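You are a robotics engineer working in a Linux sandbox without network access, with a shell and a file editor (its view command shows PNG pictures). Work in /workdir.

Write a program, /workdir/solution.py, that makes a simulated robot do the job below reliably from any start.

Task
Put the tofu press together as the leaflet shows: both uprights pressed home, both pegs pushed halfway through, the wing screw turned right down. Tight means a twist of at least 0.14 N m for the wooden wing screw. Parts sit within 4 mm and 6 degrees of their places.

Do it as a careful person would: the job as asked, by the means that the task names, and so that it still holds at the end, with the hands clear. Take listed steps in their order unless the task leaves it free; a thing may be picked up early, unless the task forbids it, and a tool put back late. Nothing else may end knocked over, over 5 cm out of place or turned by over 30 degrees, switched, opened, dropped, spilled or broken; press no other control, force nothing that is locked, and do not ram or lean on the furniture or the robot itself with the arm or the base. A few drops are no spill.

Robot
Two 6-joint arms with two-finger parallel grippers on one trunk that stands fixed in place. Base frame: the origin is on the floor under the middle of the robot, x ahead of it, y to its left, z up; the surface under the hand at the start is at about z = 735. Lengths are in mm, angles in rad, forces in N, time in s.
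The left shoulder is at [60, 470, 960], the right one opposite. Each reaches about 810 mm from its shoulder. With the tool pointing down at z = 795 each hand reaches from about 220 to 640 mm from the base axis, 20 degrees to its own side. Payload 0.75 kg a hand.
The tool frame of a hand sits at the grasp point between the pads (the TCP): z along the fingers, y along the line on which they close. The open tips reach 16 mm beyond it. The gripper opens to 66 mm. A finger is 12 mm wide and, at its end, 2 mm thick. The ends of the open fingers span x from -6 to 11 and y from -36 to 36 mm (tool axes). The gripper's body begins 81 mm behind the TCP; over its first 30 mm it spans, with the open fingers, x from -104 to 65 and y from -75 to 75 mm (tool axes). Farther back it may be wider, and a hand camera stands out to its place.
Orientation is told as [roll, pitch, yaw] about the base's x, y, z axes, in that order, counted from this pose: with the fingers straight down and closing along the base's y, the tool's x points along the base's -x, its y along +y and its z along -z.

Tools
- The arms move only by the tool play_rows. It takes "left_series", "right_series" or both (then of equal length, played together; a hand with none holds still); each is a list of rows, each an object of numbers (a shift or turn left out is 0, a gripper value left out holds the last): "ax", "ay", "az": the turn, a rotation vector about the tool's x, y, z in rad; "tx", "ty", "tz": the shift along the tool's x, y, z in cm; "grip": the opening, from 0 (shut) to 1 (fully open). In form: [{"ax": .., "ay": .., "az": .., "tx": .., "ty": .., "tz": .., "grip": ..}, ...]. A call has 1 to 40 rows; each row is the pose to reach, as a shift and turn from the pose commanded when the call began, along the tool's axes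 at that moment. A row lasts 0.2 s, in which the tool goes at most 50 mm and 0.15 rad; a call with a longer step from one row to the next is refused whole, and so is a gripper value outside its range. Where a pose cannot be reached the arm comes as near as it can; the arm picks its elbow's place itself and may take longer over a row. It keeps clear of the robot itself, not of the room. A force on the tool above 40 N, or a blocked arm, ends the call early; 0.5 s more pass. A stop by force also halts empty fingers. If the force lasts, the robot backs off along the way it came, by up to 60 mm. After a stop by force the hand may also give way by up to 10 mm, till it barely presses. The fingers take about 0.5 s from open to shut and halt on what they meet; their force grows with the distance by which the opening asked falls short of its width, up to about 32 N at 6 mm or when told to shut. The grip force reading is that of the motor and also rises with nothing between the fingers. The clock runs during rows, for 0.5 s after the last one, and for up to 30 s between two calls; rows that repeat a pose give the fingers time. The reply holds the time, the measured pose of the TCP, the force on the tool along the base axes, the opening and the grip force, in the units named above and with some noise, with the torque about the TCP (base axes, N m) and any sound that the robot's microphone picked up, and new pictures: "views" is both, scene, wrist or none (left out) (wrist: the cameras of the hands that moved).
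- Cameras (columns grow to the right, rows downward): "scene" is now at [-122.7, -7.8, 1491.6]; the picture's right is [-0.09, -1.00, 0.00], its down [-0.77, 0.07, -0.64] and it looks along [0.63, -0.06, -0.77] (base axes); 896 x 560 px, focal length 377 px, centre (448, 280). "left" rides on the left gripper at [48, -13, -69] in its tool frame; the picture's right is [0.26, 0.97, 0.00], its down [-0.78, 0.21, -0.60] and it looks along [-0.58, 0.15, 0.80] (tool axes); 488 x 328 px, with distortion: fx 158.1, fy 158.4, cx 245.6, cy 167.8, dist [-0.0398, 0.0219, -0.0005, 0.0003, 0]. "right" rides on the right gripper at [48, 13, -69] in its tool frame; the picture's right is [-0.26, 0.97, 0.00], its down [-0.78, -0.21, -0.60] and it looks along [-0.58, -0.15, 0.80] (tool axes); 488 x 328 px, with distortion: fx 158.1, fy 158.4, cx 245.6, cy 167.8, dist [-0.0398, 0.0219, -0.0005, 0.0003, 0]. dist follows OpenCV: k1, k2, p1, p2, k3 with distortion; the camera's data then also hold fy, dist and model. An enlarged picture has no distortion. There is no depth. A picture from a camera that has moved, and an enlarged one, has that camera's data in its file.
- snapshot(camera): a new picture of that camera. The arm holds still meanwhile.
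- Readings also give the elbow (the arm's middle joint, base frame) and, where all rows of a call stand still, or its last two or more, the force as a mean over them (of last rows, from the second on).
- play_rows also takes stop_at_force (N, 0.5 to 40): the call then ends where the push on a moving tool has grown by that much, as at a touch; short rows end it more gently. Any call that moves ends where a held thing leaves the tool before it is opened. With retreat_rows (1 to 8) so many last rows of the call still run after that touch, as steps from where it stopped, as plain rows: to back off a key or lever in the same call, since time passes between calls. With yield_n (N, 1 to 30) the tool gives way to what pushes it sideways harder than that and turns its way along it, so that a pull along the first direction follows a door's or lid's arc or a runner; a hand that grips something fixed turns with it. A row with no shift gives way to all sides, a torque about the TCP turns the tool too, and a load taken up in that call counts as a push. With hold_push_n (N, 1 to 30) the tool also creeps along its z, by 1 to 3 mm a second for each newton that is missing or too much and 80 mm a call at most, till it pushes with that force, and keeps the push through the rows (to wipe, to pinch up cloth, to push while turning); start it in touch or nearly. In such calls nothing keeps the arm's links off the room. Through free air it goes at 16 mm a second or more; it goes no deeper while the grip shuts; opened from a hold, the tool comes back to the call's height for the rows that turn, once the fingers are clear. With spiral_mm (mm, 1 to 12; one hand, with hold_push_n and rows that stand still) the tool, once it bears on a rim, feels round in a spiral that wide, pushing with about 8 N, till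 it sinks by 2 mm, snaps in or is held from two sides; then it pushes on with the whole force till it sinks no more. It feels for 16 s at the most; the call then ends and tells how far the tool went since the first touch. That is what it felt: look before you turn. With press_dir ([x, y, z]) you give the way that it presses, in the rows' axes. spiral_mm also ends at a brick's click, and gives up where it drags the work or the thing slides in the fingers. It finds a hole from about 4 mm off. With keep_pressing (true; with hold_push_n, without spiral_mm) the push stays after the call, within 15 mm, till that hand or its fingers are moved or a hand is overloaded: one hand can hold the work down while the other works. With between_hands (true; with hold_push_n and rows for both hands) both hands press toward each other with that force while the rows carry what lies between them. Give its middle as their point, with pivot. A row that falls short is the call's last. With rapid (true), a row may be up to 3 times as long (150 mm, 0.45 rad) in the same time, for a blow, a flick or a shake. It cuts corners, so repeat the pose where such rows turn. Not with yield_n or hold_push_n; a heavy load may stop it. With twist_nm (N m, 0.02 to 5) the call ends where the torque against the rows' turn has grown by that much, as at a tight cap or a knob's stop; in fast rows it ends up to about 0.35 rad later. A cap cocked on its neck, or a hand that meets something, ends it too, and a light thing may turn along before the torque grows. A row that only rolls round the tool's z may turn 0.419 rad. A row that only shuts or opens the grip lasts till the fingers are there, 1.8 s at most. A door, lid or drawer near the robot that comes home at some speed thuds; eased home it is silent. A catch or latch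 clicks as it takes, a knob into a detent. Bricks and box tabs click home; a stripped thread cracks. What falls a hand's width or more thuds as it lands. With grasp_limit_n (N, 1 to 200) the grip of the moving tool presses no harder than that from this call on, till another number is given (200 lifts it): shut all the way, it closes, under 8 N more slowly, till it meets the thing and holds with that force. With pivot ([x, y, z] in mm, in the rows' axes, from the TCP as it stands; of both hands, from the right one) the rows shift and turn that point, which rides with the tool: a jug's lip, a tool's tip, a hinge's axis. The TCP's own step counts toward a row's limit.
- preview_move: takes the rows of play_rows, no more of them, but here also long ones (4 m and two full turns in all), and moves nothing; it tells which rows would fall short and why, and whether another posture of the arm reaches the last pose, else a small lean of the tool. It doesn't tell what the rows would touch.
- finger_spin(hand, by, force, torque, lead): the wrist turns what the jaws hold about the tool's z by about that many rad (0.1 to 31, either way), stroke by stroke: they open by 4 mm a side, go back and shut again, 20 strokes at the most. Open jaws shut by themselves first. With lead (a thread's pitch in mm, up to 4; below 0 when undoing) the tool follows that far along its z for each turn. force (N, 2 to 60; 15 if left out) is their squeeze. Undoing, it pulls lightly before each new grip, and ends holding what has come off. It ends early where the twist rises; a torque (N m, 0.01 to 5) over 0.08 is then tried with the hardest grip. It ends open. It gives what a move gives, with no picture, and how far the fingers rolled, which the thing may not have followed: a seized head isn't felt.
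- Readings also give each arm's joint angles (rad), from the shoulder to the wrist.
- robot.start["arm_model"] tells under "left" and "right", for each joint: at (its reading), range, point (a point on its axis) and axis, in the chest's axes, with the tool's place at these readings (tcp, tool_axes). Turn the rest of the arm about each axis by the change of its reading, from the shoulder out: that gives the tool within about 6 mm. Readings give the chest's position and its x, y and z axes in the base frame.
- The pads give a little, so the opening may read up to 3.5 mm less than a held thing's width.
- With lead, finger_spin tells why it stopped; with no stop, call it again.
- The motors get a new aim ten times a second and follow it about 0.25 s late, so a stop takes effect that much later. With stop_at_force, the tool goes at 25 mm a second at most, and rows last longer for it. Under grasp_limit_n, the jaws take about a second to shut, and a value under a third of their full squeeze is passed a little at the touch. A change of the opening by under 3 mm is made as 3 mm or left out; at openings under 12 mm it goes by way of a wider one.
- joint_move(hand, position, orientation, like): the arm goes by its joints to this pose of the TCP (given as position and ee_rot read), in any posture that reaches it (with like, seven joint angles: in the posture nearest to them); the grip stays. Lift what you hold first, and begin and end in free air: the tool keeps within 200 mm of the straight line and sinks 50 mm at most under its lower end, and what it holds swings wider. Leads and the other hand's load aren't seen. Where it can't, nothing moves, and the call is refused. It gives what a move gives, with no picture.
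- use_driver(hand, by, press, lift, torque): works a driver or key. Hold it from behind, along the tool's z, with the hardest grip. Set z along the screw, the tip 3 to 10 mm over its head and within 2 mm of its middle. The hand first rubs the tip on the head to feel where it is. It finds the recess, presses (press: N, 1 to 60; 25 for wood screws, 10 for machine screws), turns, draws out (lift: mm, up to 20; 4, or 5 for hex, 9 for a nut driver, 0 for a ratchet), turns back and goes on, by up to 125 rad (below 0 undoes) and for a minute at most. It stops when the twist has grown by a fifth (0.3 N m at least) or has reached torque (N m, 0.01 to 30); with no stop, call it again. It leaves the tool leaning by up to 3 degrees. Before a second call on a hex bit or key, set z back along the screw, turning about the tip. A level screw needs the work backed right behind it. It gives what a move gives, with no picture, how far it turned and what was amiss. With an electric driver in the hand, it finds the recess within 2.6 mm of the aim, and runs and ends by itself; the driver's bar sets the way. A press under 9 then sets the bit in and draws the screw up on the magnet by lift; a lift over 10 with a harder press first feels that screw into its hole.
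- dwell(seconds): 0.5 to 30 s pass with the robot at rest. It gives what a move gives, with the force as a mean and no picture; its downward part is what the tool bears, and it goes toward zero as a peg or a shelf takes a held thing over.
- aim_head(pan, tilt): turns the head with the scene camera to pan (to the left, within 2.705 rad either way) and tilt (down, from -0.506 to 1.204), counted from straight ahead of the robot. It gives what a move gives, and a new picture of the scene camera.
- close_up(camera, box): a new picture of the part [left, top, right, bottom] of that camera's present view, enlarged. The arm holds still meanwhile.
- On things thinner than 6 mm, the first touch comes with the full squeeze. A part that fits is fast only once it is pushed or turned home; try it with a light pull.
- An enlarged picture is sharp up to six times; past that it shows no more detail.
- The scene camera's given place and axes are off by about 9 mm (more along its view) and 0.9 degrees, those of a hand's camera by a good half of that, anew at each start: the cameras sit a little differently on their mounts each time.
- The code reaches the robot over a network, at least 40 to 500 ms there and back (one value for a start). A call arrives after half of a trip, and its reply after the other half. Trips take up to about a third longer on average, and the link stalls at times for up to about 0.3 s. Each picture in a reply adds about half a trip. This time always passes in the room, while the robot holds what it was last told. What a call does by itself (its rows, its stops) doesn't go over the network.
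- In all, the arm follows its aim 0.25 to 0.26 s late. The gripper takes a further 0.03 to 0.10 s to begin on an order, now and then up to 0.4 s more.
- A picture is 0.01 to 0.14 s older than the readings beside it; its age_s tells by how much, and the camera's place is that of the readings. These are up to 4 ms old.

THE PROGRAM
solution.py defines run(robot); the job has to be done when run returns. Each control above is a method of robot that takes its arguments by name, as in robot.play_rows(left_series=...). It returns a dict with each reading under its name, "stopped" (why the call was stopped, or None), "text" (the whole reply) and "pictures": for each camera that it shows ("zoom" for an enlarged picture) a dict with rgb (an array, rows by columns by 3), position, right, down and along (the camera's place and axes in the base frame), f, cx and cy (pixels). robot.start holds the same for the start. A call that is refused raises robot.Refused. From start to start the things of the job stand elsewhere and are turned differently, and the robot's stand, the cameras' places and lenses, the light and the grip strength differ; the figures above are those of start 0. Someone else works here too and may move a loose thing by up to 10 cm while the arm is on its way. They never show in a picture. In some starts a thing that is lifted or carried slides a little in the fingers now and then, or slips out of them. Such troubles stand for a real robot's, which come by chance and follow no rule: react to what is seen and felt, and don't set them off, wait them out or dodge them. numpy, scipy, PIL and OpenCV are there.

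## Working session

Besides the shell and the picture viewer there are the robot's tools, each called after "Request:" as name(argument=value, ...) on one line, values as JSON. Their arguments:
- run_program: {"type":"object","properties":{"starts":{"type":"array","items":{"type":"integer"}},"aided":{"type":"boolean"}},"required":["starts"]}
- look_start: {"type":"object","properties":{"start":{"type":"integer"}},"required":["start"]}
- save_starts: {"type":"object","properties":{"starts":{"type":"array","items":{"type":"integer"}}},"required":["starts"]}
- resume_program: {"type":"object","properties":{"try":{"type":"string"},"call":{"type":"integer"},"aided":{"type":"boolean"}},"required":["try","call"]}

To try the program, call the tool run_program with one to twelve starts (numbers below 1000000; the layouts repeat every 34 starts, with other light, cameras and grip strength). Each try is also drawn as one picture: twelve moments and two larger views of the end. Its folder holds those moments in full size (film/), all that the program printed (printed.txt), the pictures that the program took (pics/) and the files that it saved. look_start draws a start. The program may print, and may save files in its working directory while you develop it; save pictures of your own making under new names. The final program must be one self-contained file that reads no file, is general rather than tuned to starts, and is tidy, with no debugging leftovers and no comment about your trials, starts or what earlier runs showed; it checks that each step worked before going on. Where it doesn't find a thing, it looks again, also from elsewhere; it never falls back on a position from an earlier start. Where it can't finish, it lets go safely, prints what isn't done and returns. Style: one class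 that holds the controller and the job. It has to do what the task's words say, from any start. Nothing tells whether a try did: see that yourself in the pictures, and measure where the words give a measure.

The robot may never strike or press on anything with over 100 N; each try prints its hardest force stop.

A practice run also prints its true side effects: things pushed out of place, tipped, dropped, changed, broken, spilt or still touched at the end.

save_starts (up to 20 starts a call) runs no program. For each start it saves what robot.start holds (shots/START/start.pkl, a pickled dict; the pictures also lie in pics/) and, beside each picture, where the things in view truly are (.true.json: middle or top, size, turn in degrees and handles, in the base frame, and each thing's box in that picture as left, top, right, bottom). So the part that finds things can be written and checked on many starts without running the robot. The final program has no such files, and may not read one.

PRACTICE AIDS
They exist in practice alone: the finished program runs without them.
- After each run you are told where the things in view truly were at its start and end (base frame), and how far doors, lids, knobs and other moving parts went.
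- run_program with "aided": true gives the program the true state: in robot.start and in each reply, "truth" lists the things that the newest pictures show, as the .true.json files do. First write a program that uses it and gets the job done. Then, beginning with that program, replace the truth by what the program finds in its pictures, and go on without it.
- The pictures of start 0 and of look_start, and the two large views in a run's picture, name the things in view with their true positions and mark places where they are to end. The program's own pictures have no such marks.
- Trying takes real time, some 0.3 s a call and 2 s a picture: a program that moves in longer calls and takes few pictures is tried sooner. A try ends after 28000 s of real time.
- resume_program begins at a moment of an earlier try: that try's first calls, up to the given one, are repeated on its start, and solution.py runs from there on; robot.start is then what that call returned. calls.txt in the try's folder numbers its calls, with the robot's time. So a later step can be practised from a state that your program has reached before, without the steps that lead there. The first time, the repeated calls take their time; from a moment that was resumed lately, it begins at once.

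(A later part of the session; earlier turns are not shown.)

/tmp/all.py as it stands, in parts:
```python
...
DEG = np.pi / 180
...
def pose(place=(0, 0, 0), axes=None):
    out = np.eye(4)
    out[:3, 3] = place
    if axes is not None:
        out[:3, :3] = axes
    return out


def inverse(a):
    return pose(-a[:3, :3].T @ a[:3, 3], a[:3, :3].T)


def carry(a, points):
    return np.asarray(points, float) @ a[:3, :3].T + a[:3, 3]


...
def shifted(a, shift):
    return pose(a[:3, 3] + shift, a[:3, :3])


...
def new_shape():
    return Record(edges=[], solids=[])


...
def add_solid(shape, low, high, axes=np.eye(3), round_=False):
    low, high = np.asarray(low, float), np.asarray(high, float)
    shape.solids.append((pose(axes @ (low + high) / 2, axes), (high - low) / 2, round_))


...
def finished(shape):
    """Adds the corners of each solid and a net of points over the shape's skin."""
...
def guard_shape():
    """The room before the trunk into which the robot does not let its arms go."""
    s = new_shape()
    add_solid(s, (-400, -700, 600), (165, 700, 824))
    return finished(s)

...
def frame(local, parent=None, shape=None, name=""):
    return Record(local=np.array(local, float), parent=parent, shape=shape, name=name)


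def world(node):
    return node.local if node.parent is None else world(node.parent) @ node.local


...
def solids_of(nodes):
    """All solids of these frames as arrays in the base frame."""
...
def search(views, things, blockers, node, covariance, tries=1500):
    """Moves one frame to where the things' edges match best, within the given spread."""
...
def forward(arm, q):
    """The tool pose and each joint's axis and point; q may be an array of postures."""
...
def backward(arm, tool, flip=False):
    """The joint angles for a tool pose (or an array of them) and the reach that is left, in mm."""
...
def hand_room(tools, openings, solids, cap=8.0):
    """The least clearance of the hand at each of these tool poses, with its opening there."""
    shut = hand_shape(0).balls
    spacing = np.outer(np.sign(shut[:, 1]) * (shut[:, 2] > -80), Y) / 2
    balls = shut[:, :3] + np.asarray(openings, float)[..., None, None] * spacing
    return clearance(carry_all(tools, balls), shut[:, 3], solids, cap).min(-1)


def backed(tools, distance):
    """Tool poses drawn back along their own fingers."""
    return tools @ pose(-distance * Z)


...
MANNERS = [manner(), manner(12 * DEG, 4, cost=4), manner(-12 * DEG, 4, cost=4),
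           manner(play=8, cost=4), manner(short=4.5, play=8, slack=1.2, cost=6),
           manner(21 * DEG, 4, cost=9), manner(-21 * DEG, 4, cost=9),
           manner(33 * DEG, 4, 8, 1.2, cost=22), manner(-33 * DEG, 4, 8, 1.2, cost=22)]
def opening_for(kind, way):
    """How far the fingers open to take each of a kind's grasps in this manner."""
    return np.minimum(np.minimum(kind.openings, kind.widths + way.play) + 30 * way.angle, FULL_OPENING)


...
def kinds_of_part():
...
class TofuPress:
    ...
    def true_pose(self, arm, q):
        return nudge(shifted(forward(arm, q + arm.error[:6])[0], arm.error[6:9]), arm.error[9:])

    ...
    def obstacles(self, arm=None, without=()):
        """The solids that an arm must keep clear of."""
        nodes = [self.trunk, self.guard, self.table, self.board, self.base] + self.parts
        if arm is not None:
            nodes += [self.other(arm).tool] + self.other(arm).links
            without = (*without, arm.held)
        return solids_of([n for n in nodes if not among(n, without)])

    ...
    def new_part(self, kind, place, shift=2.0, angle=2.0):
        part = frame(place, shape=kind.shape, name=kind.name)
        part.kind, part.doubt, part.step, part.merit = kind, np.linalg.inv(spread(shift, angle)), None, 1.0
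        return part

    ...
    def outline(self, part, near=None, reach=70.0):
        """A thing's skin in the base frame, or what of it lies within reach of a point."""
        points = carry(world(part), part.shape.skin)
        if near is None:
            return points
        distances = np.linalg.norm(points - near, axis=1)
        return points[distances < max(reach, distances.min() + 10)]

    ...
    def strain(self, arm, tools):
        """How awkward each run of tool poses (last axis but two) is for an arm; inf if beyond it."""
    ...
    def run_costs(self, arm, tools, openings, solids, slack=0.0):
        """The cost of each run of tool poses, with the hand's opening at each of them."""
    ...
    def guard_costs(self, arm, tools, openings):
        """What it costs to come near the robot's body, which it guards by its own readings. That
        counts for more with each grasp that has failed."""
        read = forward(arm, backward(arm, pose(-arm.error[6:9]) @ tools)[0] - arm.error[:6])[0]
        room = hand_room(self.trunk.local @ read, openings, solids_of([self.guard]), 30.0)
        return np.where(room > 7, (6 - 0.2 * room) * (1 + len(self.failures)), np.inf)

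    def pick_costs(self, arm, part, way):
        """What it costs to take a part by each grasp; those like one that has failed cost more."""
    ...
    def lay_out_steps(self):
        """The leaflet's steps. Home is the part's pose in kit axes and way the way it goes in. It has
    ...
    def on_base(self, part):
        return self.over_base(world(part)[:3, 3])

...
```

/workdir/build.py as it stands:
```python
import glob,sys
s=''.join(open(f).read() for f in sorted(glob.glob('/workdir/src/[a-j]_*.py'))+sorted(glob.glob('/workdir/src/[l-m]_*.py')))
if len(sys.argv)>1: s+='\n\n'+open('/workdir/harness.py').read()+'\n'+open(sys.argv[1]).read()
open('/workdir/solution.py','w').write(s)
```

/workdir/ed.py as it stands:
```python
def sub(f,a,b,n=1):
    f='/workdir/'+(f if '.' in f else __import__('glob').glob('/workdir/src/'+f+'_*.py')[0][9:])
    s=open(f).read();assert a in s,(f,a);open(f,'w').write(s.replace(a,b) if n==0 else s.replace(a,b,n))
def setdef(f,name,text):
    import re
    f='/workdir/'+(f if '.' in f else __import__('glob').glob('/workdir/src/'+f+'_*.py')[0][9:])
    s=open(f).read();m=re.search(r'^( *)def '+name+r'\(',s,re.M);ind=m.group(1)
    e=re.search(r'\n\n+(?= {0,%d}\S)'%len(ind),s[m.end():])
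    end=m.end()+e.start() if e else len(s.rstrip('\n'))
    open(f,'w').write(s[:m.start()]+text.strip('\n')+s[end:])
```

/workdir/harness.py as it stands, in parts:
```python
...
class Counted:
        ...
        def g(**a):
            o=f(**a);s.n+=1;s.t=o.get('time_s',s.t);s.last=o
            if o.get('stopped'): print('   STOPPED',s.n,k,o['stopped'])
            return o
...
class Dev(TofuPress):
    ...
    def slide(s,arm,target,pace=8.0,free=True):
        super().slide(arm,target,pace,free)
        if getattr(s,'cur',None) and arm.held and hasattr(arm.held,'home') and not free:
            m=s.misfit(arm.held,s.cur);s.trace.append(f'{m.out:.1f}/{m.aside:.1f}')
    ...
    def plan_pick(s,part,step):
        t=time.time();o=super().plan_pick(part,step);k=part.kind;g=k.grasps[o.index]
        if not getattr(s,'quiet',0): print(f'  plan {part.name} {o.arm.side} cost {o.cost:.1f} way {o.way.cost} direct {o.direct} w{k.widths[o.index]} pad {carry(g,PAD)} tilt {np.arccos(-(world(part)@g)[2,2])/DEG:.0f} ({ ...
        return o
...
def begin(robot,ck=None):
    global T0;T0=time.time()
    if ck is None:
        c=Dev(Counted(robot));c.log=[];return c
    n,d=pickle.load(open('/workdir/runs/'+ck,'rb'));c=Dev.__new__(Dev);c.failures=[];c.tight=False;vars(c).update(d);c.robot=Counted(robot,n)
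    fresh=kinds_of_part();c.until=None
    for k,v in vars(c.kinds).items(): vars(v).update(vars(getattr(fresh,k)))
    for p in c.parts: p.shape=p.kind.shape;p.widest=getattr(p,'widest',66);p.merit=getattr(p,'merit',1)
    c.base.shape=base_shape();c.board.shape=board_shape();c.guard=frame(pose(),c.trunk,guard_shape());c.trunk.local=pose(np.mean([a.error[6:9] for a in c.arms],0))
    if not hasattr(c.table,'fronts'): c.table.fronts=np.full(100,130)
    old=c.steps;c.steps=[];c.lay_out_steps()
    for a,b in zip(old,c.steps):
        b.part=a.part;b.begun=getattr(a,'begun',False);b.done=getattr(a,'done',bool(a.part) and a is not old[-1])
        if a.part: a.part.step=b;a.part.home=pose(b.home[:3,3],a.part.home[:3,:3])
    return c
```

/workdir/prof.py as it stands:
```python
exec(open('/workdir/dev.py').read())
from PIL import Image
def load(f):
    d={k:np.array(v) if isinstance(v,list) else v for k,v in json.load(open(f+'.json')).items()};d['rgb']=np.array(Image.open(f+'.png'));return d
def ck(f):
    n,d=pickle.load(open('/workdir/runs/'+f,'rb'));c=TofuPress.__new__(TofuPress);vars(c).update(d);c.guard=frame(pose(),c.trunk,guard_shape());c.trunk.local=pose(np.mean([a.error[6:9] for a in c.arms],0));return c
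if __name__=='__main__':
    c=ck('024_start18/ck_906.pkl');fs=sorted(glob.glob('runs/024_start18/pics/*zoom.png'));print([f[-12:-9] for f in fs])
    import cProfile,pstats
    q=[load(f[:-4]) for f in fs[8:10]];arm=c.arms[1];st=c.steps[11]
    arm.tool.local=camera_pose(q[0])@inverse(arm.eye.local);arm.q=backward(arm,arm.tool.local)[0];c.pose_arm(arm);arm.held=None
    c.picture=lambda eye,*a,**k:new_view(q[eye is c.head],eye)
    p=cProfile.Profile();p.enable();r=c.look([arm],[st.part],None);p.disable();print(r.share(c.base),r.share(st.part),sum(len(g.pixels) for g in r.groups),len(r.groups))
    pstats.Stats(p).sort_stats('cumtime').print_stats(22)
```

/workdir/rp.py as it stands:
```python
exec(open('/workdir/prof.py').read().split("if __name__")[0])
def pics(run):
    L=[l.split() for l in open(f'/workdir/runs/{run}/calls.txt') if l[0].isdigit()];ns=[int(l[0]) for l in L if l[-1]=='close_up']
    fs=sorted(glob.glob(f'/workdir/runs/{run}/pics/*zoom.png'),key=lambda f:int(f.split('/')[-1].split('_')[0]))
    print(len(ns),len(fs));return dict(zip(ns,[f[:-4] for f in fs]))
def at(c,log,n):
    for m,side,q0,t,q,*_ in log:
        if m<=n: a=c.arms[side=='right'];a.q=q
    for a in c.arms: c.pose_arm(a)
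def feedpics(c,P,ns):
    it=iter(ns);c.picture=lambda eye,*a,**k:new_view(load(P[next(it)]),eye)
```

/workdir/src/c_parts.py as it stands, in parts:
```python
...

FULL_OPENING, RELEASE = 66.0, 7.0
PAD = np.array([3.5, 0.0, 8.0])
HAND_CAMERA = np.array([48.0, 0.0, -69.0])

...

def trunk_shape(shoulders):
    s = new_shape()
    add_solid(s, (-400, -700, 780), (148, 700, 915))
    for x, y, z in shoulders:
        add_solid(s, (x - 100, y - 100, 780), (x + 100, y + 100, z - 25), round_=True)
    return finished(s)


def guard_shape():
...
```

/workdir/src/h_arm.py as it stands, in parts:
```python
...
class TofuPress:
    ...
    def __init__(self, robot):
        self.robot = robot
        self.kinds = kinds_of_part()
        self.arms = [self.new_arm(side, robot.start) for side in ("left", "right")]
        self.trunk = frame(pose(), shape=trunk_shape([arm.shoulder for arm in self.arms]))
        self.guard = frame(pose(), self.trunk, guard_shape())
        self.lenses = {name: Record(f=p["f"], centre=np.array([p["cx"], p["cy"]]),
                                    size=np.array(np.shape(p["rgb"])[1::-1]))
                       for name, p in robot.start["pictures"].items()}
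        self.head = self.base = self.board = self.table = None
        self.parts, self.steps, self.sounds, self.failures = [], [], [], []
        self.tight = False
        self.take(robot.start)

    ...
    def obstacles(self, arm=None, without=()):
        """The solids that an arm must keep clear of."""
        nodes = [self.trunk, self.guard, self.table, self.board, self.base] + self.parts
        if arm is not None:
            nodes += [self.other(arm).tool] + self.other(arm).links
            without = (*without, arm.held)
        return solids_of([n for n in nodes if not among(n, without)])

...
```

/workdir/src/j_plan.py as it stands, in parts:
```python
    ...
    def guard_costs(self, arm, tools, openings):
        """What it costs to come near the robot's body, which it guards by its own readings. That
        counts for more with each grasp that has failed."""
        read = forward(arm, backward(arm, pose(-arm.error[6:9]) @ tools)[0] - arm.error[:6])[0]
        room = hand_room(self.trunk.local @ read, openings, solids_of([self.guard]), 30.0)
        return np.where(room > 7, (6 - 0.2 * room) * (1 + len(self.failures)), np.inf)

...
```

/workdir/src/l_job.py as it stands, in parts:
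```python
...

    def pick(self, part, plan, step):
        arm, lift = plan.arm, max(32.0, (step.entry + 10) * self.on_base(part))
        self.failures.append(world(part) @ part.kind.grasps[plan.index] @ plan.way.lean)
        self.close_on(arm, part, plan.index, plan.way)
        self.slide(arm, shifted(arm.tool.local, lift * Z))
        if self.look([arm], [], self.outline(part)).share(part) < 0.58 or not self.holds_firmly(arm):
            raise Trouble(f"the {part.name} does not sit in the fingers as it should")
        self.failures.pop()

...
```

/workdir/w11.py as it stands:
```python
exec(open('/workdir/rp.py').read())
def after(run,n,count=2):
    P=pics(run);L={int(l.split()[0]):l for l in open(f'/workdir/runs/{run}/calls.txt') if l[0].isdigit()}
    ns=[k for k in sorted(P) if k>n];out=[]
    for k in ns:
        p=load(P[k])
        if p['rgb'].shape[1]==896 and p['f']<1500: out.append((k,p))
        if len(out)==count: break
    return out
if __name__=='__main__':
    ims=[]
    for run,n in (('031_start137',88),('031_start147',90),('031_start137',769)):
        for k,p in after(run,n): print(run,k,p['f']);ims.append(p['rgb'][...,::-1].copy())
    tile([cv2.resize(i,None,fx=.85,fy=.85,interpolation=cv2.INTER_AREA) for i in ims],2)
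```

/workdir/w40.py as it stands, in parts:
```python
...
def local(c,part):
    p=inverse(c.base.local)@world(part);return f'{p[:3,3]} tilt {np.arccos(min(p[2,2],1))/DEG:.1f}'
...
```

```bash
cd /workdir; export OMP_NUM_THREADS=1 OPENBLAS_NUM_THREADS=1; grep -n -A1 "robot's body" runs/03*/printed.txt runs/04*/printed.txt | grep "== ck" | cut -c1-80; cat > w46.py <<'E'
exec(open('/workdir/w11.py').read().split("\nif __name__")[0])
import re
np.set_printoptions(precision=1,suppress=True,linewidth=200)
s=new_shape();add_solid(s,(-400,-700,775),(174,700,835));slab=solids_of([frame(pose(),shape=finished(s))])
old=solids_of([frame(pose(),shape=guard_shape())])
for f in sorted(glob.glob('runs/03*/printed.txt')+glob.glob('runs/04*/printed.txt')):
    T=open(f).read();run=f.split('/')[1]
    for m in re.finditer(r"robot's body; (short by [^)]*)\)\n== ck (\d+)",T):
        c=ck(f'{run}/ck_{m[2]}.pkl');a=c.arms[0];read=forward(a,a.q)[0]
        print('STOP',run,m[1],read[:3,3],read[:3,2],a.opening,'slab',hand_room(read,a.opening,slab,40.),'old',hand_room(read,a.opening,old,40.),'true',hand_room(inverse(c.trunk.local)@a.tool.local,a.opening,slab,40.))
for run in ('036_start189','036_start209','043_start255','046_start261','039_start231','036_start187','032_start175','032_start182'):
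    cks=sorted(glob.glob(f'runs/{run}/ck_*.pkl'),key=lambda f:int(f.split('_')[-1][:-4]))
    try: c=ck(cks[-1][5:])
    except Exception as e: print(run,e);continue
    o=[]
    for m,side,q0,t,q,aim,*_ in c.log:
        a=c.arms[side=='right']
        r=[float(hand_room(forward(a,v)[0],40.,slab,40.)) for v in (q,aim)]
        if min(r)<14: o.append(f'{m}:{r[0]:.1f}/{r[1]:.1f}')
    print(run,*o)
E
python3 w46.py
```

```text
runs/036_start187/printed.txt-176-== ck 382 trouble t=627.6 real=984
runs/036_start187/printed.txt-182-== ck 395 trouble t=649.4 real=1002
runs/036_start187/printed.txt-188-== ck 410 trouble t=674.7 real=1022
runs/036_start187/printed.txt-195-== ck 423 trouble t=698.0 real=1042
runs/036_start187/printed.txt-203-== ck 450 trouble t=746.3 real=1082
runs/036_start187/printed.txt-209-== ck 462 trouble t=767.8 real=1100
runs/036_start187/printed.txt-215-== ck 474 trouble t=789.6 real=1121
runs/036_start187/printed.txt-221-== ck 487 trouble t=813.3 real=1142
runs/036_start187/printed.txt-229-== ck 514 trouble t=862.0 real=1183
STOP 036_start187 short by 6.0 mm and 0.017 rad [238.3 168.7 761.3] [-0. -0. -1.] 34.0 slab -4.3884587 old 8.506909 true -5.541788
STOP 036_start187 short by 4.0 mm and 0.017 rad [239.2 174.2 761.5] [-0. -0. -1.] 34.0 slab -4.08552 old 9.220744 true -4.344202
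STOP 036_start187 short by 3.0 mm and 0.0 rad [239.1 168.3 761.6] [-0. -0. -1.] 34.0 slab -3.9044433 old 9.305304 true -4.772328
STOP 036_start187 short by 5.0 mm and 0.0 rad [238.4 175.9 763.3] [-0. -0. -1.] 34.0 slab -1.7578177 old 11.278944 true -2.1733356
STOP 036_start187 short by 4.0 mm and 0.0 rad [243.5 256.9 764.1] [-0. -0. -1.] 34.0 slab -0.5721138 old 12.951469 true -1.1484631
STOP 036_start187 short by 5.0 mm and 0.0 rad [244.  266.3 764. ] [-0. -0. -1.] 34.0 slab -0.8097046 old 12.735328 true -1.2310927
STOP 036_start187 short by 4.0 mm and 0.0 rad [238.5 168.3 763.8] [-0. -0. -1.] 34.0 slab -1.6063457 old 11.439204 true -2.586342
STOP 036_start187 short by 3.0 mm and 0.0 rad [239.4 174.7 762.1] [-0. -0. -1.] 34.0 slab -3.1108575 old 10.262061 true -3.5129223
STOP 036_start187 short by 5.0 mm and 0.0 rad [244.5 256.6 764.1] [-0. -0. -1.] 34.0 slab 0.123038456 old 13.812927 true -0.437857
036_start189 480:13.4/18.6
036_start209 351:8.9/17.0 354:7.3/11.2 357:7.8/8.7 358:7.7/8.3 359:6.9/7.7 360:7.6/8.4 362:8.3/18.6
043_start255 479:12.7/17.5
046_start261 373:-0.1/1.8 374:-0.2/2.0 376:13.7/18.7 399:5.8/7.3 400:5.7/8.1 401:4.9/7.6 402:5.5/7.4
039_start231
036_start187 377:12.2/13.4 380:-3.5/-1.0 381:-4.4/-2.0 391:13.4/15.1 394:-4.0/-1.8 405:13.6/14.3 408:-2.9/-0.8 409:-3.9/-2.0 416:13.8/18.6 420:13.7/15.2 486:-3.2/-1.9
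032_start175 448:-5.2/5.8 451:-5.3/-11.2 452:-5.7/-11.6 455:-5.5/-11.4 456:-5.8/-9.7 457:-1.2/-10.5 458:-0.3/-10.7 466:-5.4/1.1 469:-5.7/-14.3 470:-5.7/-15.2 473:-5.7/-15.4 474:-5.7/-17.1 475:-5.7/-17.6 476:-5.7/-17.0 485:1.4/-0.0 488:-0.1/-21.0 489:0.4/-24.1 492:0.3/-27.6 493:4.3/-29.4 494:7.1/-30.1 495:6.7/-29.3 504:-5.1/-26.5 507:-5.1/-32.4 508:-5.4/-30.6 511:-5.1/-27.0 512:-1.7/-24.9 513:3.0/-22.7 514:3.5/-21.6 538:-5.2/7.5 541:-5.8/-6.3 542:-6.2/-7.8 545:-5.5/-12.4 546:-5.5/-11.9 547:-5.7/-13.0 548:-5.3/-11.5 558:-2.0/-20.4 561:-4.2/-22.5 562:-0.5/-27.7 565:-6.6/-24.9 566:-5.1/-27.3 567:-4.9/-24.7 568:-4.4/-24.2 571:13.3/2.0 577:-5.6/5.0 580:-5.7/-9.1 581:-5.8/-12.2 584:-5.9/-14.8 585:-5.6/-15.2 586:-5.4/-16.0 587:-5.3/-15.8 595:-5.5/5.2 598:-6.0/-9.5 599:-6.0/-12.1 602:-6.9/-17.3 603:-5.6/-17.9 604:-5.7/-20.4 605:-6.0/-22.6 628:-1.5/-23.6 631:-9.4/-29.7 632:-5.5/-32.2 635:-8.1/-35.6 636:-4.9/-37.9 637:-4.2/-38.0 638:-4.1/-37.8 641:24.1/-5.3 648:1.3/-3.1 651:9.0/9.6 652:7.1/6.4 655:6.2/7.7 656:9.2/10.5 657:10.0/8.7 658:8.2/7.7 660:6.7/8.4
032_start182
```

```bash
cd /workdir; export OMP_NUM_THREADS=1 OPENBLAS_NUM_THREADS=1; cp -r src /tmp/src_046; grep -n "guard\|trunk" src/*.py harness.py prof.py | cut -c1-150; cat > e.py <<'E'
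from ed import *
import re
s=open('/workdir/src/c_parts.py').read()
i=s.index('def trunk_shape')
s=s[:i]+'''def trunk_shape(shoulders):
    """The slab that overhangs the table's edge, and the arms' mounts on it."""
    s = new_shape()
    add_solid(s, (-400, -700, TRUNK_BOTTOM), (TRUNK_FRONT, 700, 835))
    for x, y, z in shoulders:
        add_solid(s, (x - 100, y - 100, 835), (x + 100, y + 100, z - 25), round_=True)
    return finished(s)
'''
open('/workdir/src/c_parts.py','w').write(s)
sub('c','''FULL_OPENING, RELEASE = 66.0, 7.0
''','''FULL_OPENING, RELEASE = 66.0, 7.0
TRUNK_FRONT, TRUNK_BOTTOM = 174.0, 775.0
''')
sub('h','''        self.guard = frame(pose(), self.trunk, guard_shape())
''','')
sub('h','self.trunk, self.guard, ','self.trunk, ')
sub('j','''solids_of([self.guard]), 30.0)
        return np.where(room > 7, (6 - 0.2 * room) * (1 + len(self.failures)), np.inf)''','''solids_of([self.trunk]), 20.0)
        return np.where(room > -1, (20 - room) ** 2 / 70 * (1 + len(self.failures)), np.inf)''')
sub('l','''    def pick(self, part, plan, step):
        arm, lift = plan.arm, max(32.0, (step.entry + 10) * self.on_base(part))
''','''    def lift(self, arm, height):
        """Lifts what a hand has just taken, after drawing it out from under the trunk."""
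        start, skin = arm.tool.local.copy(), carry(inverse(self.trunk.local), self.outline(arm.held))
        under = skin[skin[:, 0] < TRUNK_FRONT + 6]
        if len(under):
            rise = np.clip(TRUNK_BOTTOM - 2 - under[:, 2].max(), 2, 14) * Z
            self.slide(arm, shifted(start, rise))
            start = shifted(start, (TRUNK_FRONT + 14 - under[:, 0].min()) * X)
            self.slide(arm, shifted(start, rise))
        self.slide(arm, shifted(start, height * Z))

    def pick(self, part, plan, step):
        arm, height = plan.arm, max(32.0, (step.entry + 10) * self.on_base(part))
''')
sub('l','''        self.slide(arm, shifted(arm.tool.local, lift * Z))
''','''        self.lift(arm, height)
''')
for f in ('harness.py','prof.py'):
    s=open(f).read().replace("c.guard=frame(pose(),c.trunk,guard_shape())","c.trunk.shape=trunk_shape([a.shoulder for a in c.arms])");open(f,'w').write(s)
E
python3 e.py; python3 build.py; cat > w47.py <<'E'
exec(open('/workdir/w11.py').read().split("\nif __name__")[0])
import re
np.set_printoptions(precision=1,suppress=True,linewidth=200)
K=kinds_of_part()
def show(c,tag):
  for k,v in vars(c.kinds).items(): vars(v).update(vars(getattr(K,k)))
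  c.failures=[]
  for part in c.parts:
    if not part.step and part.parent is None and c.outline(part)[:,0].min()<240:
      o=''
      for step in [s for s in c.steps if s.kind is part.kind]:
        p=c.plan_pick(part,step);g=part.kind.grasps[p.index];t=world(part)@g@p.way.lean;a=p.arm;op=opening_for(part.kind,p.way)[p.index]
        read=forward(a,backward(a,pose(-a.error[6:9])@t)[0]-a.error[:6])[0]
        o+=f' | {step.name[:5]} {a.side[0]}{p.cost:.1f} M{p.way.cost} w{part.kind.widths[p.index]:.0f} z{carry(g,PAD)[2]:.0f} t{np.arccos(-t[2,2])/DEG:.0f} room {hand_room(c.trunk.local@read,op,solids_of([c.trunk]),30.):.0f}'
      print(tag,part.name,world(part)[:3,3],f'minx {c.outline(part)[:,0].min():.0f}',o,flush=True)
c=ck('044_start261/ck_412.pkl');c.parts.append(c.new_part(c.kinds.upright,pickle.load(open('up23b.pkl','rb'))));show(c,'261b')
for f in sorted(glob.glob('runs/03[0269]*/printed.txt')+glob.glob('runs/043*/printed.txt')):
    m=re.search(r'== ck (\d+) prepared',open(f).read());run=f.split('/')[1]
    if m:
        c=ck(f'{run}/ck_{m[1]}.pkl');c.steps=[];c.lay_out_steps()
        for st in c.steps: st.mates=()
        if not hasattr(c.table,'fronts'): c.table.fronts=np.full(100,130)
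        show(c,run+f' L{int(run[9:])%34}')
E
python3 w47.py
```

```text
src/c_parts.py:183:def trunk_shape(shoulders):
src/c_parts.py:191:def guard_shape():
src/c_parts.py:192:    """The room before the trunk into which the robot does not let its arms go."""
src/h_arm.py:14:        self.trunk = frame(pose(), shape=trunk_shape([arm.shoulder for arm in self.arms]))
src/h_arm.py:15:        self.guard = frame(pose(), self.trunk, guard_shape())
src/h_arm.py:65:        self.trunk.local = pose(np.mean([each.error[6:9] for each in self.arms], axis=0))
src/h_arm.py:201:        nodes = [self.trunk, self.guard, self.table, self.board, self.base] + self.parts
src/i_see.py:5:        return [self.trunk, self.board, self.base] + self.parts + [n for a in self.arms for n in [a.tool] + a.links]
src/j_plan.py:56:    def guard_costs(self, arm, tools, openings):
src/j_plan.py:57:        """What it costs to come near the robot's body, which it guards by its own readings. That
src/j_plan.py:60:        room = hand_room(self.trunk.local @ read, openings, solids_of([self.guard]), 30.0)
src/j_plan.py:70:        costs[some] += self.guard_costs(arm, at[some], opening_for(kind, way)[some])
src/l_job.py:5:        """Settles at a pose. It will do if the robot, to guard its body, halts the hand just short of it."""
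harness.py:116:    c.base.shape=base_shape();c.board.shape=board_shape();c.guard=frame(pose(),c.trunk,guard_shape());c.trunk.local=pose(np.mean([a.err
prof.py:6:    n,d=pickle.load(open('/workdir/runs/'+f,'rb'));c=TofuPress.__new__(TofuPress);vars(c).update(d);c.guard=frame(pose(),c.trunk,guard_shape
261b upright [201.5 342.7 753.8] minx 172  | left  linf M0.0 w32 z-38 t85 room -3 | right linf M0.0 w32 z-38 t85 room -3
030_start106 L4 upright [290.9 276.6 759.8] minx 224  | left  l10.5 M0.0 w32 z-38 t1 room 17 | right l8.6 M0.0 w32 z-38 t1 room 17
030_start106 L4 wing screw [ 273.3 -424.1  761.1] minx 231  | wing  r2.4 M0.0 w18 z-12 t28 room 21
030_start135 L33 upright [296.4 304.4 760.4] minx 228  | left  l9.8 M0.0 w32 z-38 t20 room 30 | right l8.4 M0.0 w32 z-38 t20 room 30
032_start178 L8 upright [256.2 205.5 756.5] minx 214  | left  l9.5 M0.0 w32 z-22 t44 room 20 | right l8.0 M0.0 w32 z-38 t35 room 17
036_start187 L17 upright [240.4 235.8 751.5] minx 227  | left  linf M0.0 w32 z-38 t90 room 10 | right linf M0.0 w32 z-38 t90 room 10
036_start187 L17 upright [277.7 373.2 759.5] minx 224  | left  l10.1 M0.0 w32 z-38 t30 room 30 | right l8.2 M0.0 w32 z-38 t30 room 30
036_start189 L19 upright [276.7 342.  759.8] minx 205  | left  l2.8 M0.0 w24 z60 t10 room 30 | right l4.3 M0.0 w24 z60 t20 room 30
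036_start189 L19 upright [248.  430.2 755.6] minx 204  | left  l24.9 M4 w32 z10 t20 room 5 | right l8.4 M0.0 w32 z-38 t35 room 19
036_start209 L5 upright [257.6 238.  752.9] minx 237  | left  l26.0 M22 w32 z-6 t35 room 15 | right r28.6 M22 w24 z60 t52 room 30
039_start207 L3 upright [296.8 350.6 750.7] minx 225  | left  l2.6 M0.0 w32 z10 t18 room 30 | right l8.6 M0.0 w24 z60 t8 room 30
039_start221 L17 upright [264.5 374.4 759.5] minx 211  | left  l10.1 M0.0 w32 z-38 t30 room 30 | right l8.3 M0.0 w32 z-38 t30 room 30
039_start221 L17 upright [228.  237.1 750.5] minx 214  | left  linf M0.0 w32 z-38 t90 room 9 | right linf M0.0 w32 z-38 t90 room 9
039_start231 L27 plate [302.5 -14.6 766.4] minx 230  | plate l2.2 M0.0 w22 z9 t30 room 30
039_start231 L27 upright [237.2 324.9 750.7] minx 181  | left  l2.1 M0.0 w24 z38 t40 room 30 | right l4.1 M0.0 w24 z38 t22 room 28
043_start255 L17 upright [275.6 373.2 759.4] minx 222  | left  l10.1 M0.0 w32 z-38 t30 room 30 | right l8.3 M0.0 w32 z-38 t30 room 30
043_start255 L17 upright [237.8 236.3 750.8] minx 224  | left  linf M0.0 w32 z-38 t90 room 10 | right linf M0.0 w32 z-38 t90 room 10
043_start259 L21 upright [226.3 324.8 759.7] minx 198  | left  l8.3 M0.0 w24 z60 t10 room 2 | right l8.1 M0.0 w24 z60 t1 room 3
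043_start259 L21 upright [272.1 543.9 753.2] minx 201  | left  l4.8 M0.0 w24 z60 t27 room 30 | right l4.1 M0.0 w24 z38 t27 room 30
043_start261 L23 upright [235.8 423.6 759.5] minx 164  | left  l2.4 M0.0 w24 z38 t20 room 30 | right l4.2 M0.0 w24 z60 t20 room 30
043_start261 L23 block [ 241.3 -405.9  774.5] minx 220  | block r1.6 M0.0 w44 z0 t40 room 30
```

```bash
cd /workdir; export OMP_NUM_THREADS=1 OPENBLAS_NUM_THREADS=1; grep -h "plan upright" runs/043_start255/printed.txt runs/043_start259/printed.txt runs/036_start209/printed.txt; python3 - <<'E'
s=open('w47.py').read()
i=s.index("for f in sorted")
s=s[:i]+'''for run in ('043_start255','036_start187','039_start221','036_start209','043_start259','036_start189','032_start175','039_start231','032_start182'):
    T=open(f'runs/{run}/printed.txt').read()
    for m in re.finditer(r'== ck (\\d+) .*\\n## (left|right) upright',T):
        c=ck(f'{run}/ck_{m[1]}.pkl');old=c.steps;c.steps=[];c.lay_out_steps();c.steps=[s for s in c.steps if s.name.startswith(m[2])]
        if not hasattr(c.table,'fronts'): c.table.fronts=np.full(100,130)
        show(c,run+f' L{int(run[9:])%34}')
'''
s=s.replace("<240","<250 and part.name=='upright'")
open('w47.py','w').write(s)
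E
python3 w47.py
```

```text
  plan upright left cost 3.5 way 0.0 direct True w24.0 pad [ 0.  0. 38.] tilt 10 (0.1s)
  plan upright left cost 12.2 way 6 direct True w18.0 pad [ 0.  0. 38.] tilt 0 (0.2s)
  plan upright left cost 17.5 way 4 direct False w26.0 pad [  0.   0. -22.] tilt 0 (0.5s)
  plan upright left cost 6.1 way 0.0 direct True w24.0 pad [ 0.  0. 60.] tilt 10 (0.1s)
  plan upright left cost 3.7 way 0.0 direct True w24.0 pad [ 0.  0. 38.] tilt 27 (0.1s)
  plan upright left cost 6.8 way 0.0 direct True w24.0 pad [ 0.  0. 60.] tilt 20 (0.1s)
  plan upright left cost 2.9 way 0.0 direct True w24.0 pad [ 0.  0. 38.] tilt 0 (0.1s)
  plan upright right cost 19.2 way 9 direct True w24.0 pad [ 0.  0. 60.] tilt 47 (0.3s)
  plan upright right cost 16.6 way 9 direct True w24.0 pad [ 0.  0. 60.] tilt 55 (0.4s)
261b upright [201.5 342.7 753.8] minx 172  | left  linf M0.0 w32 z-38 t85 room -3 | right linf M0.0 w32 z-38 t85 room -3
043_start255 L17 upright [275.6 373.2 759.4] minx 222  | left  l3.5 M0.0 w24 z38 t10 room 21
043_start255 L17 upright [237.8 236.3 750.8] minx 224  | left  linf M0.0 w32 z-38 t90 room 9
043_start255 L17 upright [237.8 236.3 750.8] minx 224  | right linf M0.0 w32 z-38 t90 room 9
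036_start187 L17 upright [240.4 235.8 751.5] minx 227  | left  l25.5 M6 w26 z-38 t0 room -1
036_start187 L17 upright [277.7 373.2 759.5] minx 224  | left  l3.5 M0.0 w24 z38 t10 room 21
036_start187 L17 upright [240.4 235.8 751.5] minx 227  | right l23.0 M6 w26 z-38 t0 room -0
039_start221 L17 upright [264.5 374.4 759.5] minx 211  | left  l3.5 M0.0 w24 z38 t10 room 21
039_start221 L17 upright [228.  237.1 750.5] minx 214  | left  linf M0.0 w32 z-38 t90 room 8
036_start209 L5 upright [257.6 238.  752.9] minx 237  | left  l26.2 M22 w32 z-6 t35 room 14
036_start209 L5 upright [257.6 238.  752.9] minx 237  | right r28.2 M22 w24 z60 t52 room 30
043_start259 L21 upright [226.3 324.8 759.7] minx 198  | left  l7.4 M0.0 w24 z60 t1 room 4
043_start259 L21 upright [272.1 543.9 753.2] minx 201  | left  l3.7 M0.0 w24 z38 t27 room 30
043_start259 L21 upright [226.3 324.8 759.7] minx 198  | right l11.0 M0.0 w24 z60 t20 room -0
036_start189 L19 upright [276.7 342.  759.8] minx 205  | left  l2.3 M0.0 w32 z-22 t30 room 30
036_start189 L19 upright [248.  430.2 755.6] minx 204  | left  l16.3 M9 w32 z-6 t10 room 8
036_start189 L19 upright [248.  430.2 755.6] minx 204  | right l8.5 M0.0 w32 z-38 t35 room 20
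032_start175 L5 upright [266.6 234.9 753.2] minx 246  | left  r22.7 M9 w24 z60 t55 room 12
032_start175 L5 upright [266.6 234.9 753.2] minx 246  | right r17.0 M9 w24 z60 t55 room 12
039_start231 L27 upright [237.2 324.9 750.7] minx 181  | left  l2.1 M0.0 w24 z38 t40 room 30
```

```bash
cd /workdir; export OMP_NUM_THREADS=1 OPENBLAS_NUM_THREADS=1; grep -A9 "## right upright" runs/043_start255/printed.txt; grep -B1 "## right upright" runs/043_start255/printed.txt | head -1; cat > w48.py <<'E'
exec(open('/workdir/w11.py').read().split("\nif __name__")[0])
import re
np.set_printoptions(precision=2,suppress=True,linewidth=200)
T=open('runs/043_start255/printed.txt').read();n=re.search(r'== ck (\d+) .*\n## right upright',T)[1]
c=ck(f'043_start255/ck_{n}.pkl');a=c.arms[0];part=[p for p in c.parts if p.name=='upright' and not p.step][0];kind=part.kind
print(part.local,c.trunk.local[:3,3],a.error[6:9],a.error[:6]/DEG)
for way in MANNERS:
    at=world(part)@kind.grasps@way.lean
    tools=np.stack([at, backed(at, 18), backed(at, 40), pose(30 * Z) @ at], 1)
    st=c.strain(a,tools);op=opening_for(kind,way)
    rooms={n:hand_room(tools,op[:,None],solids_of(o)).min(1)+way.slack for n,o in dict(trunk=[c.trunk],table=[c.table],board=[c.board]).items()}
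    base=np.isfinite(st)&(rooms['table']>.3)&(rooms['board']>.3)&(rooms['trunk']>-6)
    for k in np.nonzero(base)[0][:8]:
        read = forward(a, backward(a, pose(-a.error[6:9]) @ at[k])[0] - a.error[:6])[0]
        print('  ',way.cost,k,kind.widths[k],at[k][:3,3],'z',at[k][:3,2],st[k].round(1),{n:round(float(r[k]),1) for n,r in rooms.items()},hand_room(c.trunk.local @ read, op[k], solids_of([c.trunk]), 30.0))
E
python3 w48.py
```

```text
## right upright
  plan upright left cost 17.5 way 4 direct False w26.0 pad [  0.   0. -22.] tilt 0 (0.5s)
  look 340 all 0.94 base 0.00 0.0/0.0 | tool 1.0/0.1 | upright 0.4/0.7 0.95
  look 343 all 0.95 base 0.00 0.0/0.0 | tool 0.2/0.0 | upright 0.1/0.0 0.96
  grasp 345 left w26.0 gap 25.1 F25.0 tilt 0
  look 348 all 0.95 base 0.00 0.0/0.0 | tool 0.3/0.1 | upright 0.9/0.5 0.97
  meet cost 8.3 w32.0 pad [ 0.  0. 10.] at [329.6 -35.3 857.5] (0.3s)
  look 354 all 0.89 base 0.86 0.1/0.0 | tool 1.6/0.5 | tool 0.8/0.2 | upright 0.3/0.4 0.96
  look 358 all 0.90 base 0.88 0.0/0.0 | tool 0.3/0.1 | tool 0.1/0.0 | upright 0.1/0.1 0.96
  grasp 361 right w32.0 gap 31.0 F24.9 tilt 67
== ck 335  t=539.9 real=804
[[  0.     1.    -0.04 237.8 ]
 [  0.    -0.04  -1.   236.28]
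 [ -1.     0.    -0.   750.8 ]
 [  0.     0.     0.     1.  ]] [-5.38  2.1  -0.94] [-1.45  0.65  0.07] [ 0.69  0.1   0.09 -2.36  0.95  5.56]
   0.0 483 26.0 [237.52 229.78 758.79] z [ 0.  0. -1.] 1.0 {'trunk': -6.0, 'table': 7.5, 'board': 0.8} -6.295026
   4 530 18.0 [237.91 196.84 762.99] z [-0.21 -0.16 -0.96] 0.8 {'trunk': 8.0, 'table': 6.7, 'board': 2.2} 15.799101
   4 531 18.0 [237.83 194.73 762.56] z [-0.2   0.01 -0.98] 0.7 {'trunk': 8.0, 'table': 7.3, 'board': 2.6} 17.185263
   4 532 18.0 [237.76 192.73 761.77] z [-0.2   0.18 -0.96] 0.7 {'trunk': 8.0, 'table': 6.7, 'board': 2.3} 13.73594
   4 533 18.0 [237.7  190.9  760.64] z [-0.19  0.34 -0.92] 0.7 {'trunk': 8.0, 'table': 6.3, 'board': 1.5} 7.9598126
   4 534 18.0 [237.64 189.3  759.21] z [-0.19  0.5  -0.85] 0.7 {'trunk': 2.6, 'table': 6.1, 'board': 0.9} 1.2878081
   4 624 18.0 [237.32 181.16 762.02] z [-0.23 -0.62 -0.75] 0.9 {'trunk': 6.3, 'table': 6.3, 'board': 1.1} 8.525886
   4 625 18.0 [237.24 179.12 762.69] z [-0.22 -0.48 -0.85] 0.9 {'trunk': 7.8, 'table': 6.2, 'board': 1.6} 9.09213
   4 626 18.0 [237.16 177.   763.01] z [-0.22 -0.32 -0.92] 0.9 {'trunk': 8.0, 'table': 6.3, 'board': 2.1} 11.99251
   4 565 18.0 [237.78 193.31 762.04] z [-0.18  0.64 -0.75] 0.8 {'trunk': 1.2, 'table': 6.4, 'board': 0.8} -1.7451726
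   4 566 18.0 [237.86 195.35 762.72] z [-0.19  0.5  -0.85] 0.8 {'trunk': 4.1, 'table': 6.2, 'board': 1.2} 3.2299948
   4 567 18.0 [237.94 197.47 763.05] z [-0.19  0.34 -0.92] 0.7 {'trunk': 8.0, 'table': 6.4, 'board': 1.8} 9.784863
   4 568 18.0 [238.02 199.62 763.  ] z [-0.2   0.18 -0.96] 0.7 {'trunk': 8.0, 'table': 6.7, 'board': 2.4} 14.788678
   4 569 18.0 [238.1  201.73 762.57] z [-0.2   0.01 -0.98] 0.7 {'trunk': 8.0, 'table': 7.3, 'board': 2.5} 17.294252
   4 668 18.0 [236.95 171.33 762.  ] z [-0.18  0.64 -0.75] 0.9 {'trunk': 0.4, 'table': 6.3, 'board': 1.3} -2.371703
   4 669 18.0 [237.02 173.36 762.68] z [-0.19  0.5  -0.85] 0.8 {'trunk': 3.3, 'table': 6.2, 'board': 1.9} 2.7561877
   4 670 18.0 [237.1  175.49 763.01] z [-0.19  0.34 -0.92] 0.7 {'trunk': 8.0, 'table': 6.3, 'board': 2.3} 9.413182
   4 65 26.0 [239.08 270.75 758.87] z [ 0.  0. -1.] 1.2 {'trunk': -5.4, 'table': 7.7, 'board': 2.7} -6.1267037
   4 103 26.0 [239.34 277.74 758.88] z [ 0.  0. -1.] 1.2 {'trunk': -5.3, 'table': 7.7, 'board': 2.7} -6.0942326
   4 179 26.0 [238.47 254.76 758.84] z [ 0.  0. -1.] 1.1 {'trunk': -5.7, 'table': 7.6, 'board': 3.2} -6.18176
   4 219 26.0 [238.74 261.75 758.85] z [ 0.  0. -1.] 1.1 {'trunk': -5.6, 'table': 7.6, 'board': 3.2} -6.1609006
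   4 305 26.0 [237.86 238.77 758.81] z [ 0.  0. -1.] 1.0 {'trunk': -5.9, 'table': 7.6, 'board': 3.7} -6.238169
   4 355 26.0 [238.13 245.76 758.82] z [ 0.  0. -1.] 1.1 {'trunk': -5.8, 'table': 7.6, 'board': 3.7} -6.2011127
   4 483 26.0 [237.52 229.78 758.79] z [ 0.  0. -1.] 1.0 {'trunk': -6.0, 'table': 7.6, 'board': 4.2} -6.295026
   6 64 26.0 [239.14 272.96 763.79] z [-0.   -0.17 -0.99] 1.9 {'trunk': -2.1, 'table': 9.2, 'board': 5.5} -4.5405536
   6 65 26.0 [239.06 270.74 763.37] z [ 0.  0. -1.] 1.1 {'trunk': 0.0, 'table': 9.2, 'board': 5.7} -1.7650617
   6 66 26.0 [238.98 268.62 762.57] z [ 0.01  0.18 -0.98] 0.8 {'trunk': -4.1, 'table': 9.2, 'board': 5.7} -5.1540737
   6 102 26.0 [239.24 275.51 763.79] z [ 0.01  0.18 -0.98] 0.9 {'trunk': -2.8, 'table': 9.2, 'board': 5.8} -3.949712
   6 103 26.0 [239.32 277.73 763.38] z [ 0.  0. -1.] 1.2 {'trunk': 0.1, 'table': 9.2, 'board': 5.7} -1.7361047
   6 104 26.0 [239.41 279.85 762.59] z [-0.   -0.17 -0.99] 2.0 {'trunk': -3.0, 'table': 9.2, 'board': 5.5} -5.481807
   6 178 26.0 [238.53 256.97 763.76] z [-0.   -0.17 -0.99] 1.8 {'trunk': -2.3, 'table': 9.2, 'board': 6.0} -4.741971
   6 179 26.0 [238.45 254.75 763.34] z [ 0.  0. -1.] 1.1 {'trunk': -0.2, 'table': 9.2, 'board': 6.2} -1.8552597
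```

```bash
cd /workdir; export OMP_NUM_THREADS=1 OPENBLAS_NUM_THREADS=1; cat > w49.py <<'E'
exec(open('/workdir/w11.py').read().split("\nif __name__")[0])
np.set_printoptions(precision=2,suppress=True,linewidth=200)
print(sorted(int(f.split('_')[-1][:-4]) for f in glob.glob('runs/043_start255/ck_*')))
s=new_shape();add_solid(s,(-400,-700,775),(174,700,835));slab=solids_of([frame(pose(),shape=finished(s))])
for run,k,lo,hi in (('043_start255',None,338,349),('036_start187',None,376,382),('036_start209',None,350,362),('043_start259',None,340,356)):
  cks=sorted(int(f.split('_')[-1][:-4]) for f in glob.glob(f'runs/{run}/ck_*'));c=ck(f'{run}/ck_{[n for n in cks if n>=hi][0]}.pkl')
  print(run,c.trunk.local[:3,3],[a.error[6:9] for a in c.arms])
  for m,side,q0,t,q,aim,*_ in c.log:
    if lo<=m<=hi:
        a=c.arms[side=='right'];r=forward(a,q)[0];t=c.true_pose(a,q)
        print(m,side,r[:3,3],r[:3,2],r[:3,1],hand_room(r,34.,slab,40.).round(1),'true',t[:3,3],t[:3,2],hand_room(t,34.,solids_of([c.trunk]),40.).round(1))
E
python3 w49.py
```

```text
[34, 48, 68, 80, 102, 115, 149, 178, 213, 226, 253, 268, 294, 308, 335, 365, 397, 412, 443, 477, 517, 532, 586, 599, 624, 805, 810, 812]
043_start255 [-4.91  1.88 -0.88] [array([-1.41,  0.74,  0.11]), array([-8.42,  3.03, -1.88])]
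338 left [242.81 256.31 806.2 ] [-0.   -0.03 -1.  ] [-1.    0.09 -0.  ] 24.8 true [239.39 261.3  805.43] [ 0.  0. -1.] 26.3
341 left [243.01 255.01 782.  ] [-0.01 -0.04 -1.  ] [-1.    0.08  0.  ] 16.3 true [238.87 259.63 781.21] [-0.01 -0.01 -1.  ] 16.9
346 left [242.41 259.2  794.1 ] [-0.01 -0.02 -1.  ] [-1.    0.09  0.01] 20.6 true [238.76 264.05 793.38] [-0.    0.01 -1.  ] 22.2
349 left [352.49 -13.88 856.49] [-0.1  -0.42 -0.9 ] [-0.7   0.67 -0.24] 40.0 true [346.15  -9.59 851.99] [-0.1  -0.39 -0.92] 40.0
036_start187 [-1.05  0.19 -0.68] [array([-0.05, -0.58,  0.27]), array([-2.05,  0.96, -1.63])]
377 left [237.81 168.4  781.4 ] [-0.01 -0.03 -1.  ] [ 1.   -0.09 -0.  ] 15.2 true [237.66 172.94 779.84] [ 0.  0. -1.] 14.3
380 left [237.91 169.29 762.3 ] [-0.01 -0.03 -1.  ] [ 1.   -0.09 -0.01] -3.5 true [237.4  173.72 760.78] [-0.  0. -1.] -4.5
381 left [238.2 168.9 761.3] [-0.01 -0.02 -1.  ] [ 1.   -0.09 -0.01] -4.4 true [237.7  173.32 759.79] [-0.  0. -1.] -5.5
036_start209 [ 5.13  5.85 -0.2 ] [array([6.35, 5.67, 0.85]), array([ 3.91,  6.03, -1.24])]
351 right [262.5  130.71 791.91] [-0.03  0.72 -0.69] [-0.95 -0.23 -0.2 ] 8.9 true [255.42 138.46 789.65] [-0.05  0.71 -0.7 ] 0.1
354 right [264.82 148.07 776.03] [-0.02  0.73 -0.69] [-0.95 -0.22 -0.21] 7.3 true [257.7  155.74 773.65] [-0.05  0.71 -0.7 ] -1.8
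357 right [265.01 166.04 763.01] [-0.02  0.73 -0.68] [-0.95 -0.22 -0.2 ] 7.8 true [258.04 173.43 760.37] [-0.05  0.72 -0.7 ] -1.3
358 right [265.31 166.23 763.1 ] [-0.02  0.73 -0.68] [-0.95 -0.22 -0.2 ] 7.7 true [258.33 173.66 760.48] [-0.05  0.72 -0.7 ] -1.4
359 right [264.1  164.12 759.91] [-0.02  0.73 -0.69] [-0.96 -0.22 -0.2 ] 6.9 true [257.16 171.49 757.28] [-0.05  0.71 -0.7 ] -2.3
360 right [265.   166.91 763.6 ] [-0.02  0.74 -0.68] [-0.95 -0.22 -0.21] 7.6 true [257.88 174.44 761.05] [-0.05  0.72 -0.69] -1.6
362 right [261.49 166.95 793.29] [-0.03  0.74 -0.68] [-0.95 -0.23 -0.21] 8.3 true [254.83 174.   790.39] [-0.05  0.72 -0.69] -0.7
043_start259 [-0.6  10.09 -0.78] [array([-0.84, 10.12, -1.15]), array([-0.37, 10.07, -0.42])]
341 left [235.59 381.51 800.47] [-0.11 -0.33 -0.94] [-0.96  0.26  0.03] 20.7 true [238.8  390.11 800.99] [-0.09 -0.33 -0.94] 11.7
345 left [433.81 -28.41 921.51] [-0.02 -0.93 -0.36] [ 1.   -0.02 -0.  ] 40.0 true [436.2  -19.63 925.4 ] [-0.   -0.94 -0.35] 40.0
348 left [434.91 -29.01 910.31] [-0.02 -0.94 -0.35] [ 1.   -0.02  0.01] 40.0 true [437.42 -20.17 914.04] [ 0.   -0.94 -0.34] 40.0
349 left [434.43 -29.01 909.91] [-0.02 -0.94 -0.35] [ 1.   -0.02  0.01] 40.0 true [436.93 -20.17 913.64] [ 0.   -0.94 -0.34] 40.0
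352 left [435.01 -30.2  908.6 ] [-0.01 -0.94 -0.35] [ 1.   -0.02  0.01] 40.0 true [437.52 -21.33 912.3 ] [ 0.01 -0.94 -0.34] 40.0
353 left [433.51 -30.11 905.9 ] [-0.02 -0.94 -0.35] [ 1.   -0.02  0.  ] 40.0 true [436.04 -21.28 909.59] [ 0.   -0.94 -0.34] 40.0
354 left [435.6 -29.8 906.4] [-0.01 -0.94 -0.35] [ 1.   -0.02  0.01] 40.0 true [438.12 -20.94 910.1 ] [ 0.01 -0.94 -0.34] 40.0
355 left [436.35 -29.32 904.11] [-0.01 -0.94 -0.34] [ 1.   -0.01  0.01] 40.0 true [438.91 -20.43 907.75] [ 0.01 -0.94 -0.33] 40.0
356 left [437.3  -29.6  903.99] [-0.01 -0.94 -0.34] [ 1.   -0.01  0.  ] 40.0 true [439.86 -20.71 907.65] [ 0.01 -0.94 -0.33] 40.0
```

```bash
cd /workdir; export OMP_NUM_THREADS=1 OPENBLAS_NUM_THREADS=1; cat > e.py <<'E'
from ed import *
setdef('j','guard_costs','''    def guard_costs(self, arm, tools, openings):
        """What it costs to come near the robot's body, which it guards by its own readings, in each run
        of tool poses. That counts for more with each grasp that has failed."""
        read = forward(arm, backward(arm, pose(-arm.error[6:9]) @ tools)[0] - arm.error[:6])[0]
        room = hand_room(np.concatenate([tools, self.trunk.local @ read], 1), openings, solids_of([self.trunk]), 20.0).min(1)
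        return np.where(room > -7, (20 - room) ** 2 / 70 * (1 + len(self.failures)), np.inf)
''')
setdef('j','pick_costs','''    def pick_costs(self, arm, part, way):
        """What it costs to take a part by each grasp; those like one that has failed cost more. Thin
        things are not taken with the hand leaning."""
        kind, openings = part.kind, opening_for(part.kind, way)[:, None]
        at = world(part) @ kind.grasps @ way.lean
        tools = np.stack([at, backed(at, 18), backed(at, 40), pose(30 * Z) @ at], 1)
        costs = self.run_costs(arm, tools, openings, self.obstacles(without=[part, self.trunk]), way.slack)
        some = np.isfinite(costs)
        costs[some] += self.guard_costs(arm, tools[some], openings[some])
        for failed in self.failures:
            costs += 2.5 * (np.linalg.norm((at - failed) * [40, 40, 40, 1], axis=(1, 2)) < 28)
        thick = (kind.widths > 23) | (kind is self.kinds.upright)
        return np.where(thick | (way.angle == 0), costs + way.cost, np.inf)
''')
E
python3 e.py; python3 build.py; python3 w47.py
```

```text
261b upright [201.5 342.7 753.8] minx 172  | left  l62.7 M22 w32 z-38 t41 room -3 | right l37.6 M22 w32 z-38 t41 room -3
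043_start255 L17 upright [275.6 373.2 759.4] minx 222  | left  l3.5 M0.0 w24 z38 t10 room 21
043_start255 L17 upright [237.8 236.3 750.8] minx 224  | left  l12.7 M0.0 w18 z38 t0 room -7
043_start255 L17 upright [237.8 236.3 750.8] minx 224  | right l13.2 M4 w18 z60 t12 room 17
036_start187 L17 upright [240.4 235.8 751.5] minx 227  | left  l12.1 M0.0 w18 z38 t0 room -5
036_start187 L17 upright [277.7 373.2 759.5] minx 224  | left  l3.5 M0.0 w24 z38 t10 room 21
036_start187 L17 upright [240.4 235.8 751.5] minx 227  | right l13.0 M4 w18 z60 t12 room 18
039_start221 L17 upright [264.5 374.4 759.5] minx 211  | left  l3.5 M0.0 w24 z38 t10 room 21
039_start221 L17 upright [228.  237.1 750.5] minx 214  | left  l7.2 M4 w18 z38 t12 room 17
036_start209 L5 upright [257.6 238.  752.9] minx 237  | left  r26.6 M9 w24 z60 t46 room 4
036_start209 L5 upright [257.6 238.  752.9] minx 237  | right r20.9 M9 w24 z60 t46 room 4
043_start259 L21 upright [226.3 324.8 759.7] minx 198  | left  l7.5 M0.0 w24 z60 t1 room 4
043_start259 L21 upright [272.1 543.9 753.2] minx 201  | left  l3.7 M0.0 w24 z38 t27 room 30
043_start259 L21 upright [226.3 324.8 759.7] minx 198  | right l9.4 M0.0 w24 z60 t20 room -0
036_start189 L19 upright [276.7 342.  759.8] minx 205  | left  l2.3 M0.0 w32 z-22 t30 room 30
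036_start189 L19 upright [248.  430.2 755.6] minx 204  | left  l17.3 M9 w32 z-6 t10 room 8
036_start189 L19 upright [248.  430.2 755.6] minx 204  | right l8.6 M0.0 w32 z-38 t35 room 20
032_start175 L5 upright [266.6 234.9 753.2] minx 246  | left  r25.8 M9 w24 z60 t55 room 12
032_start175 L5 upright [266.6 234.9 753.2] minx 246  | right r20.1 M9 w24 z60 t55 room 12
039_start231 L27 upright [237.2 324.9 750.7] minx 181  | left  l2.1 M0.0 w24 z38 t40 room 30
```

```bash
cd /workdir; cat > x8.py <<'E'
def run(robot):
    c=begin(robot,'044_start261/ck_306.pkl');c.until='right upright';c.ntr=6;c.run()
E
python3 build.py x8.py
```

```text
(no output)
```

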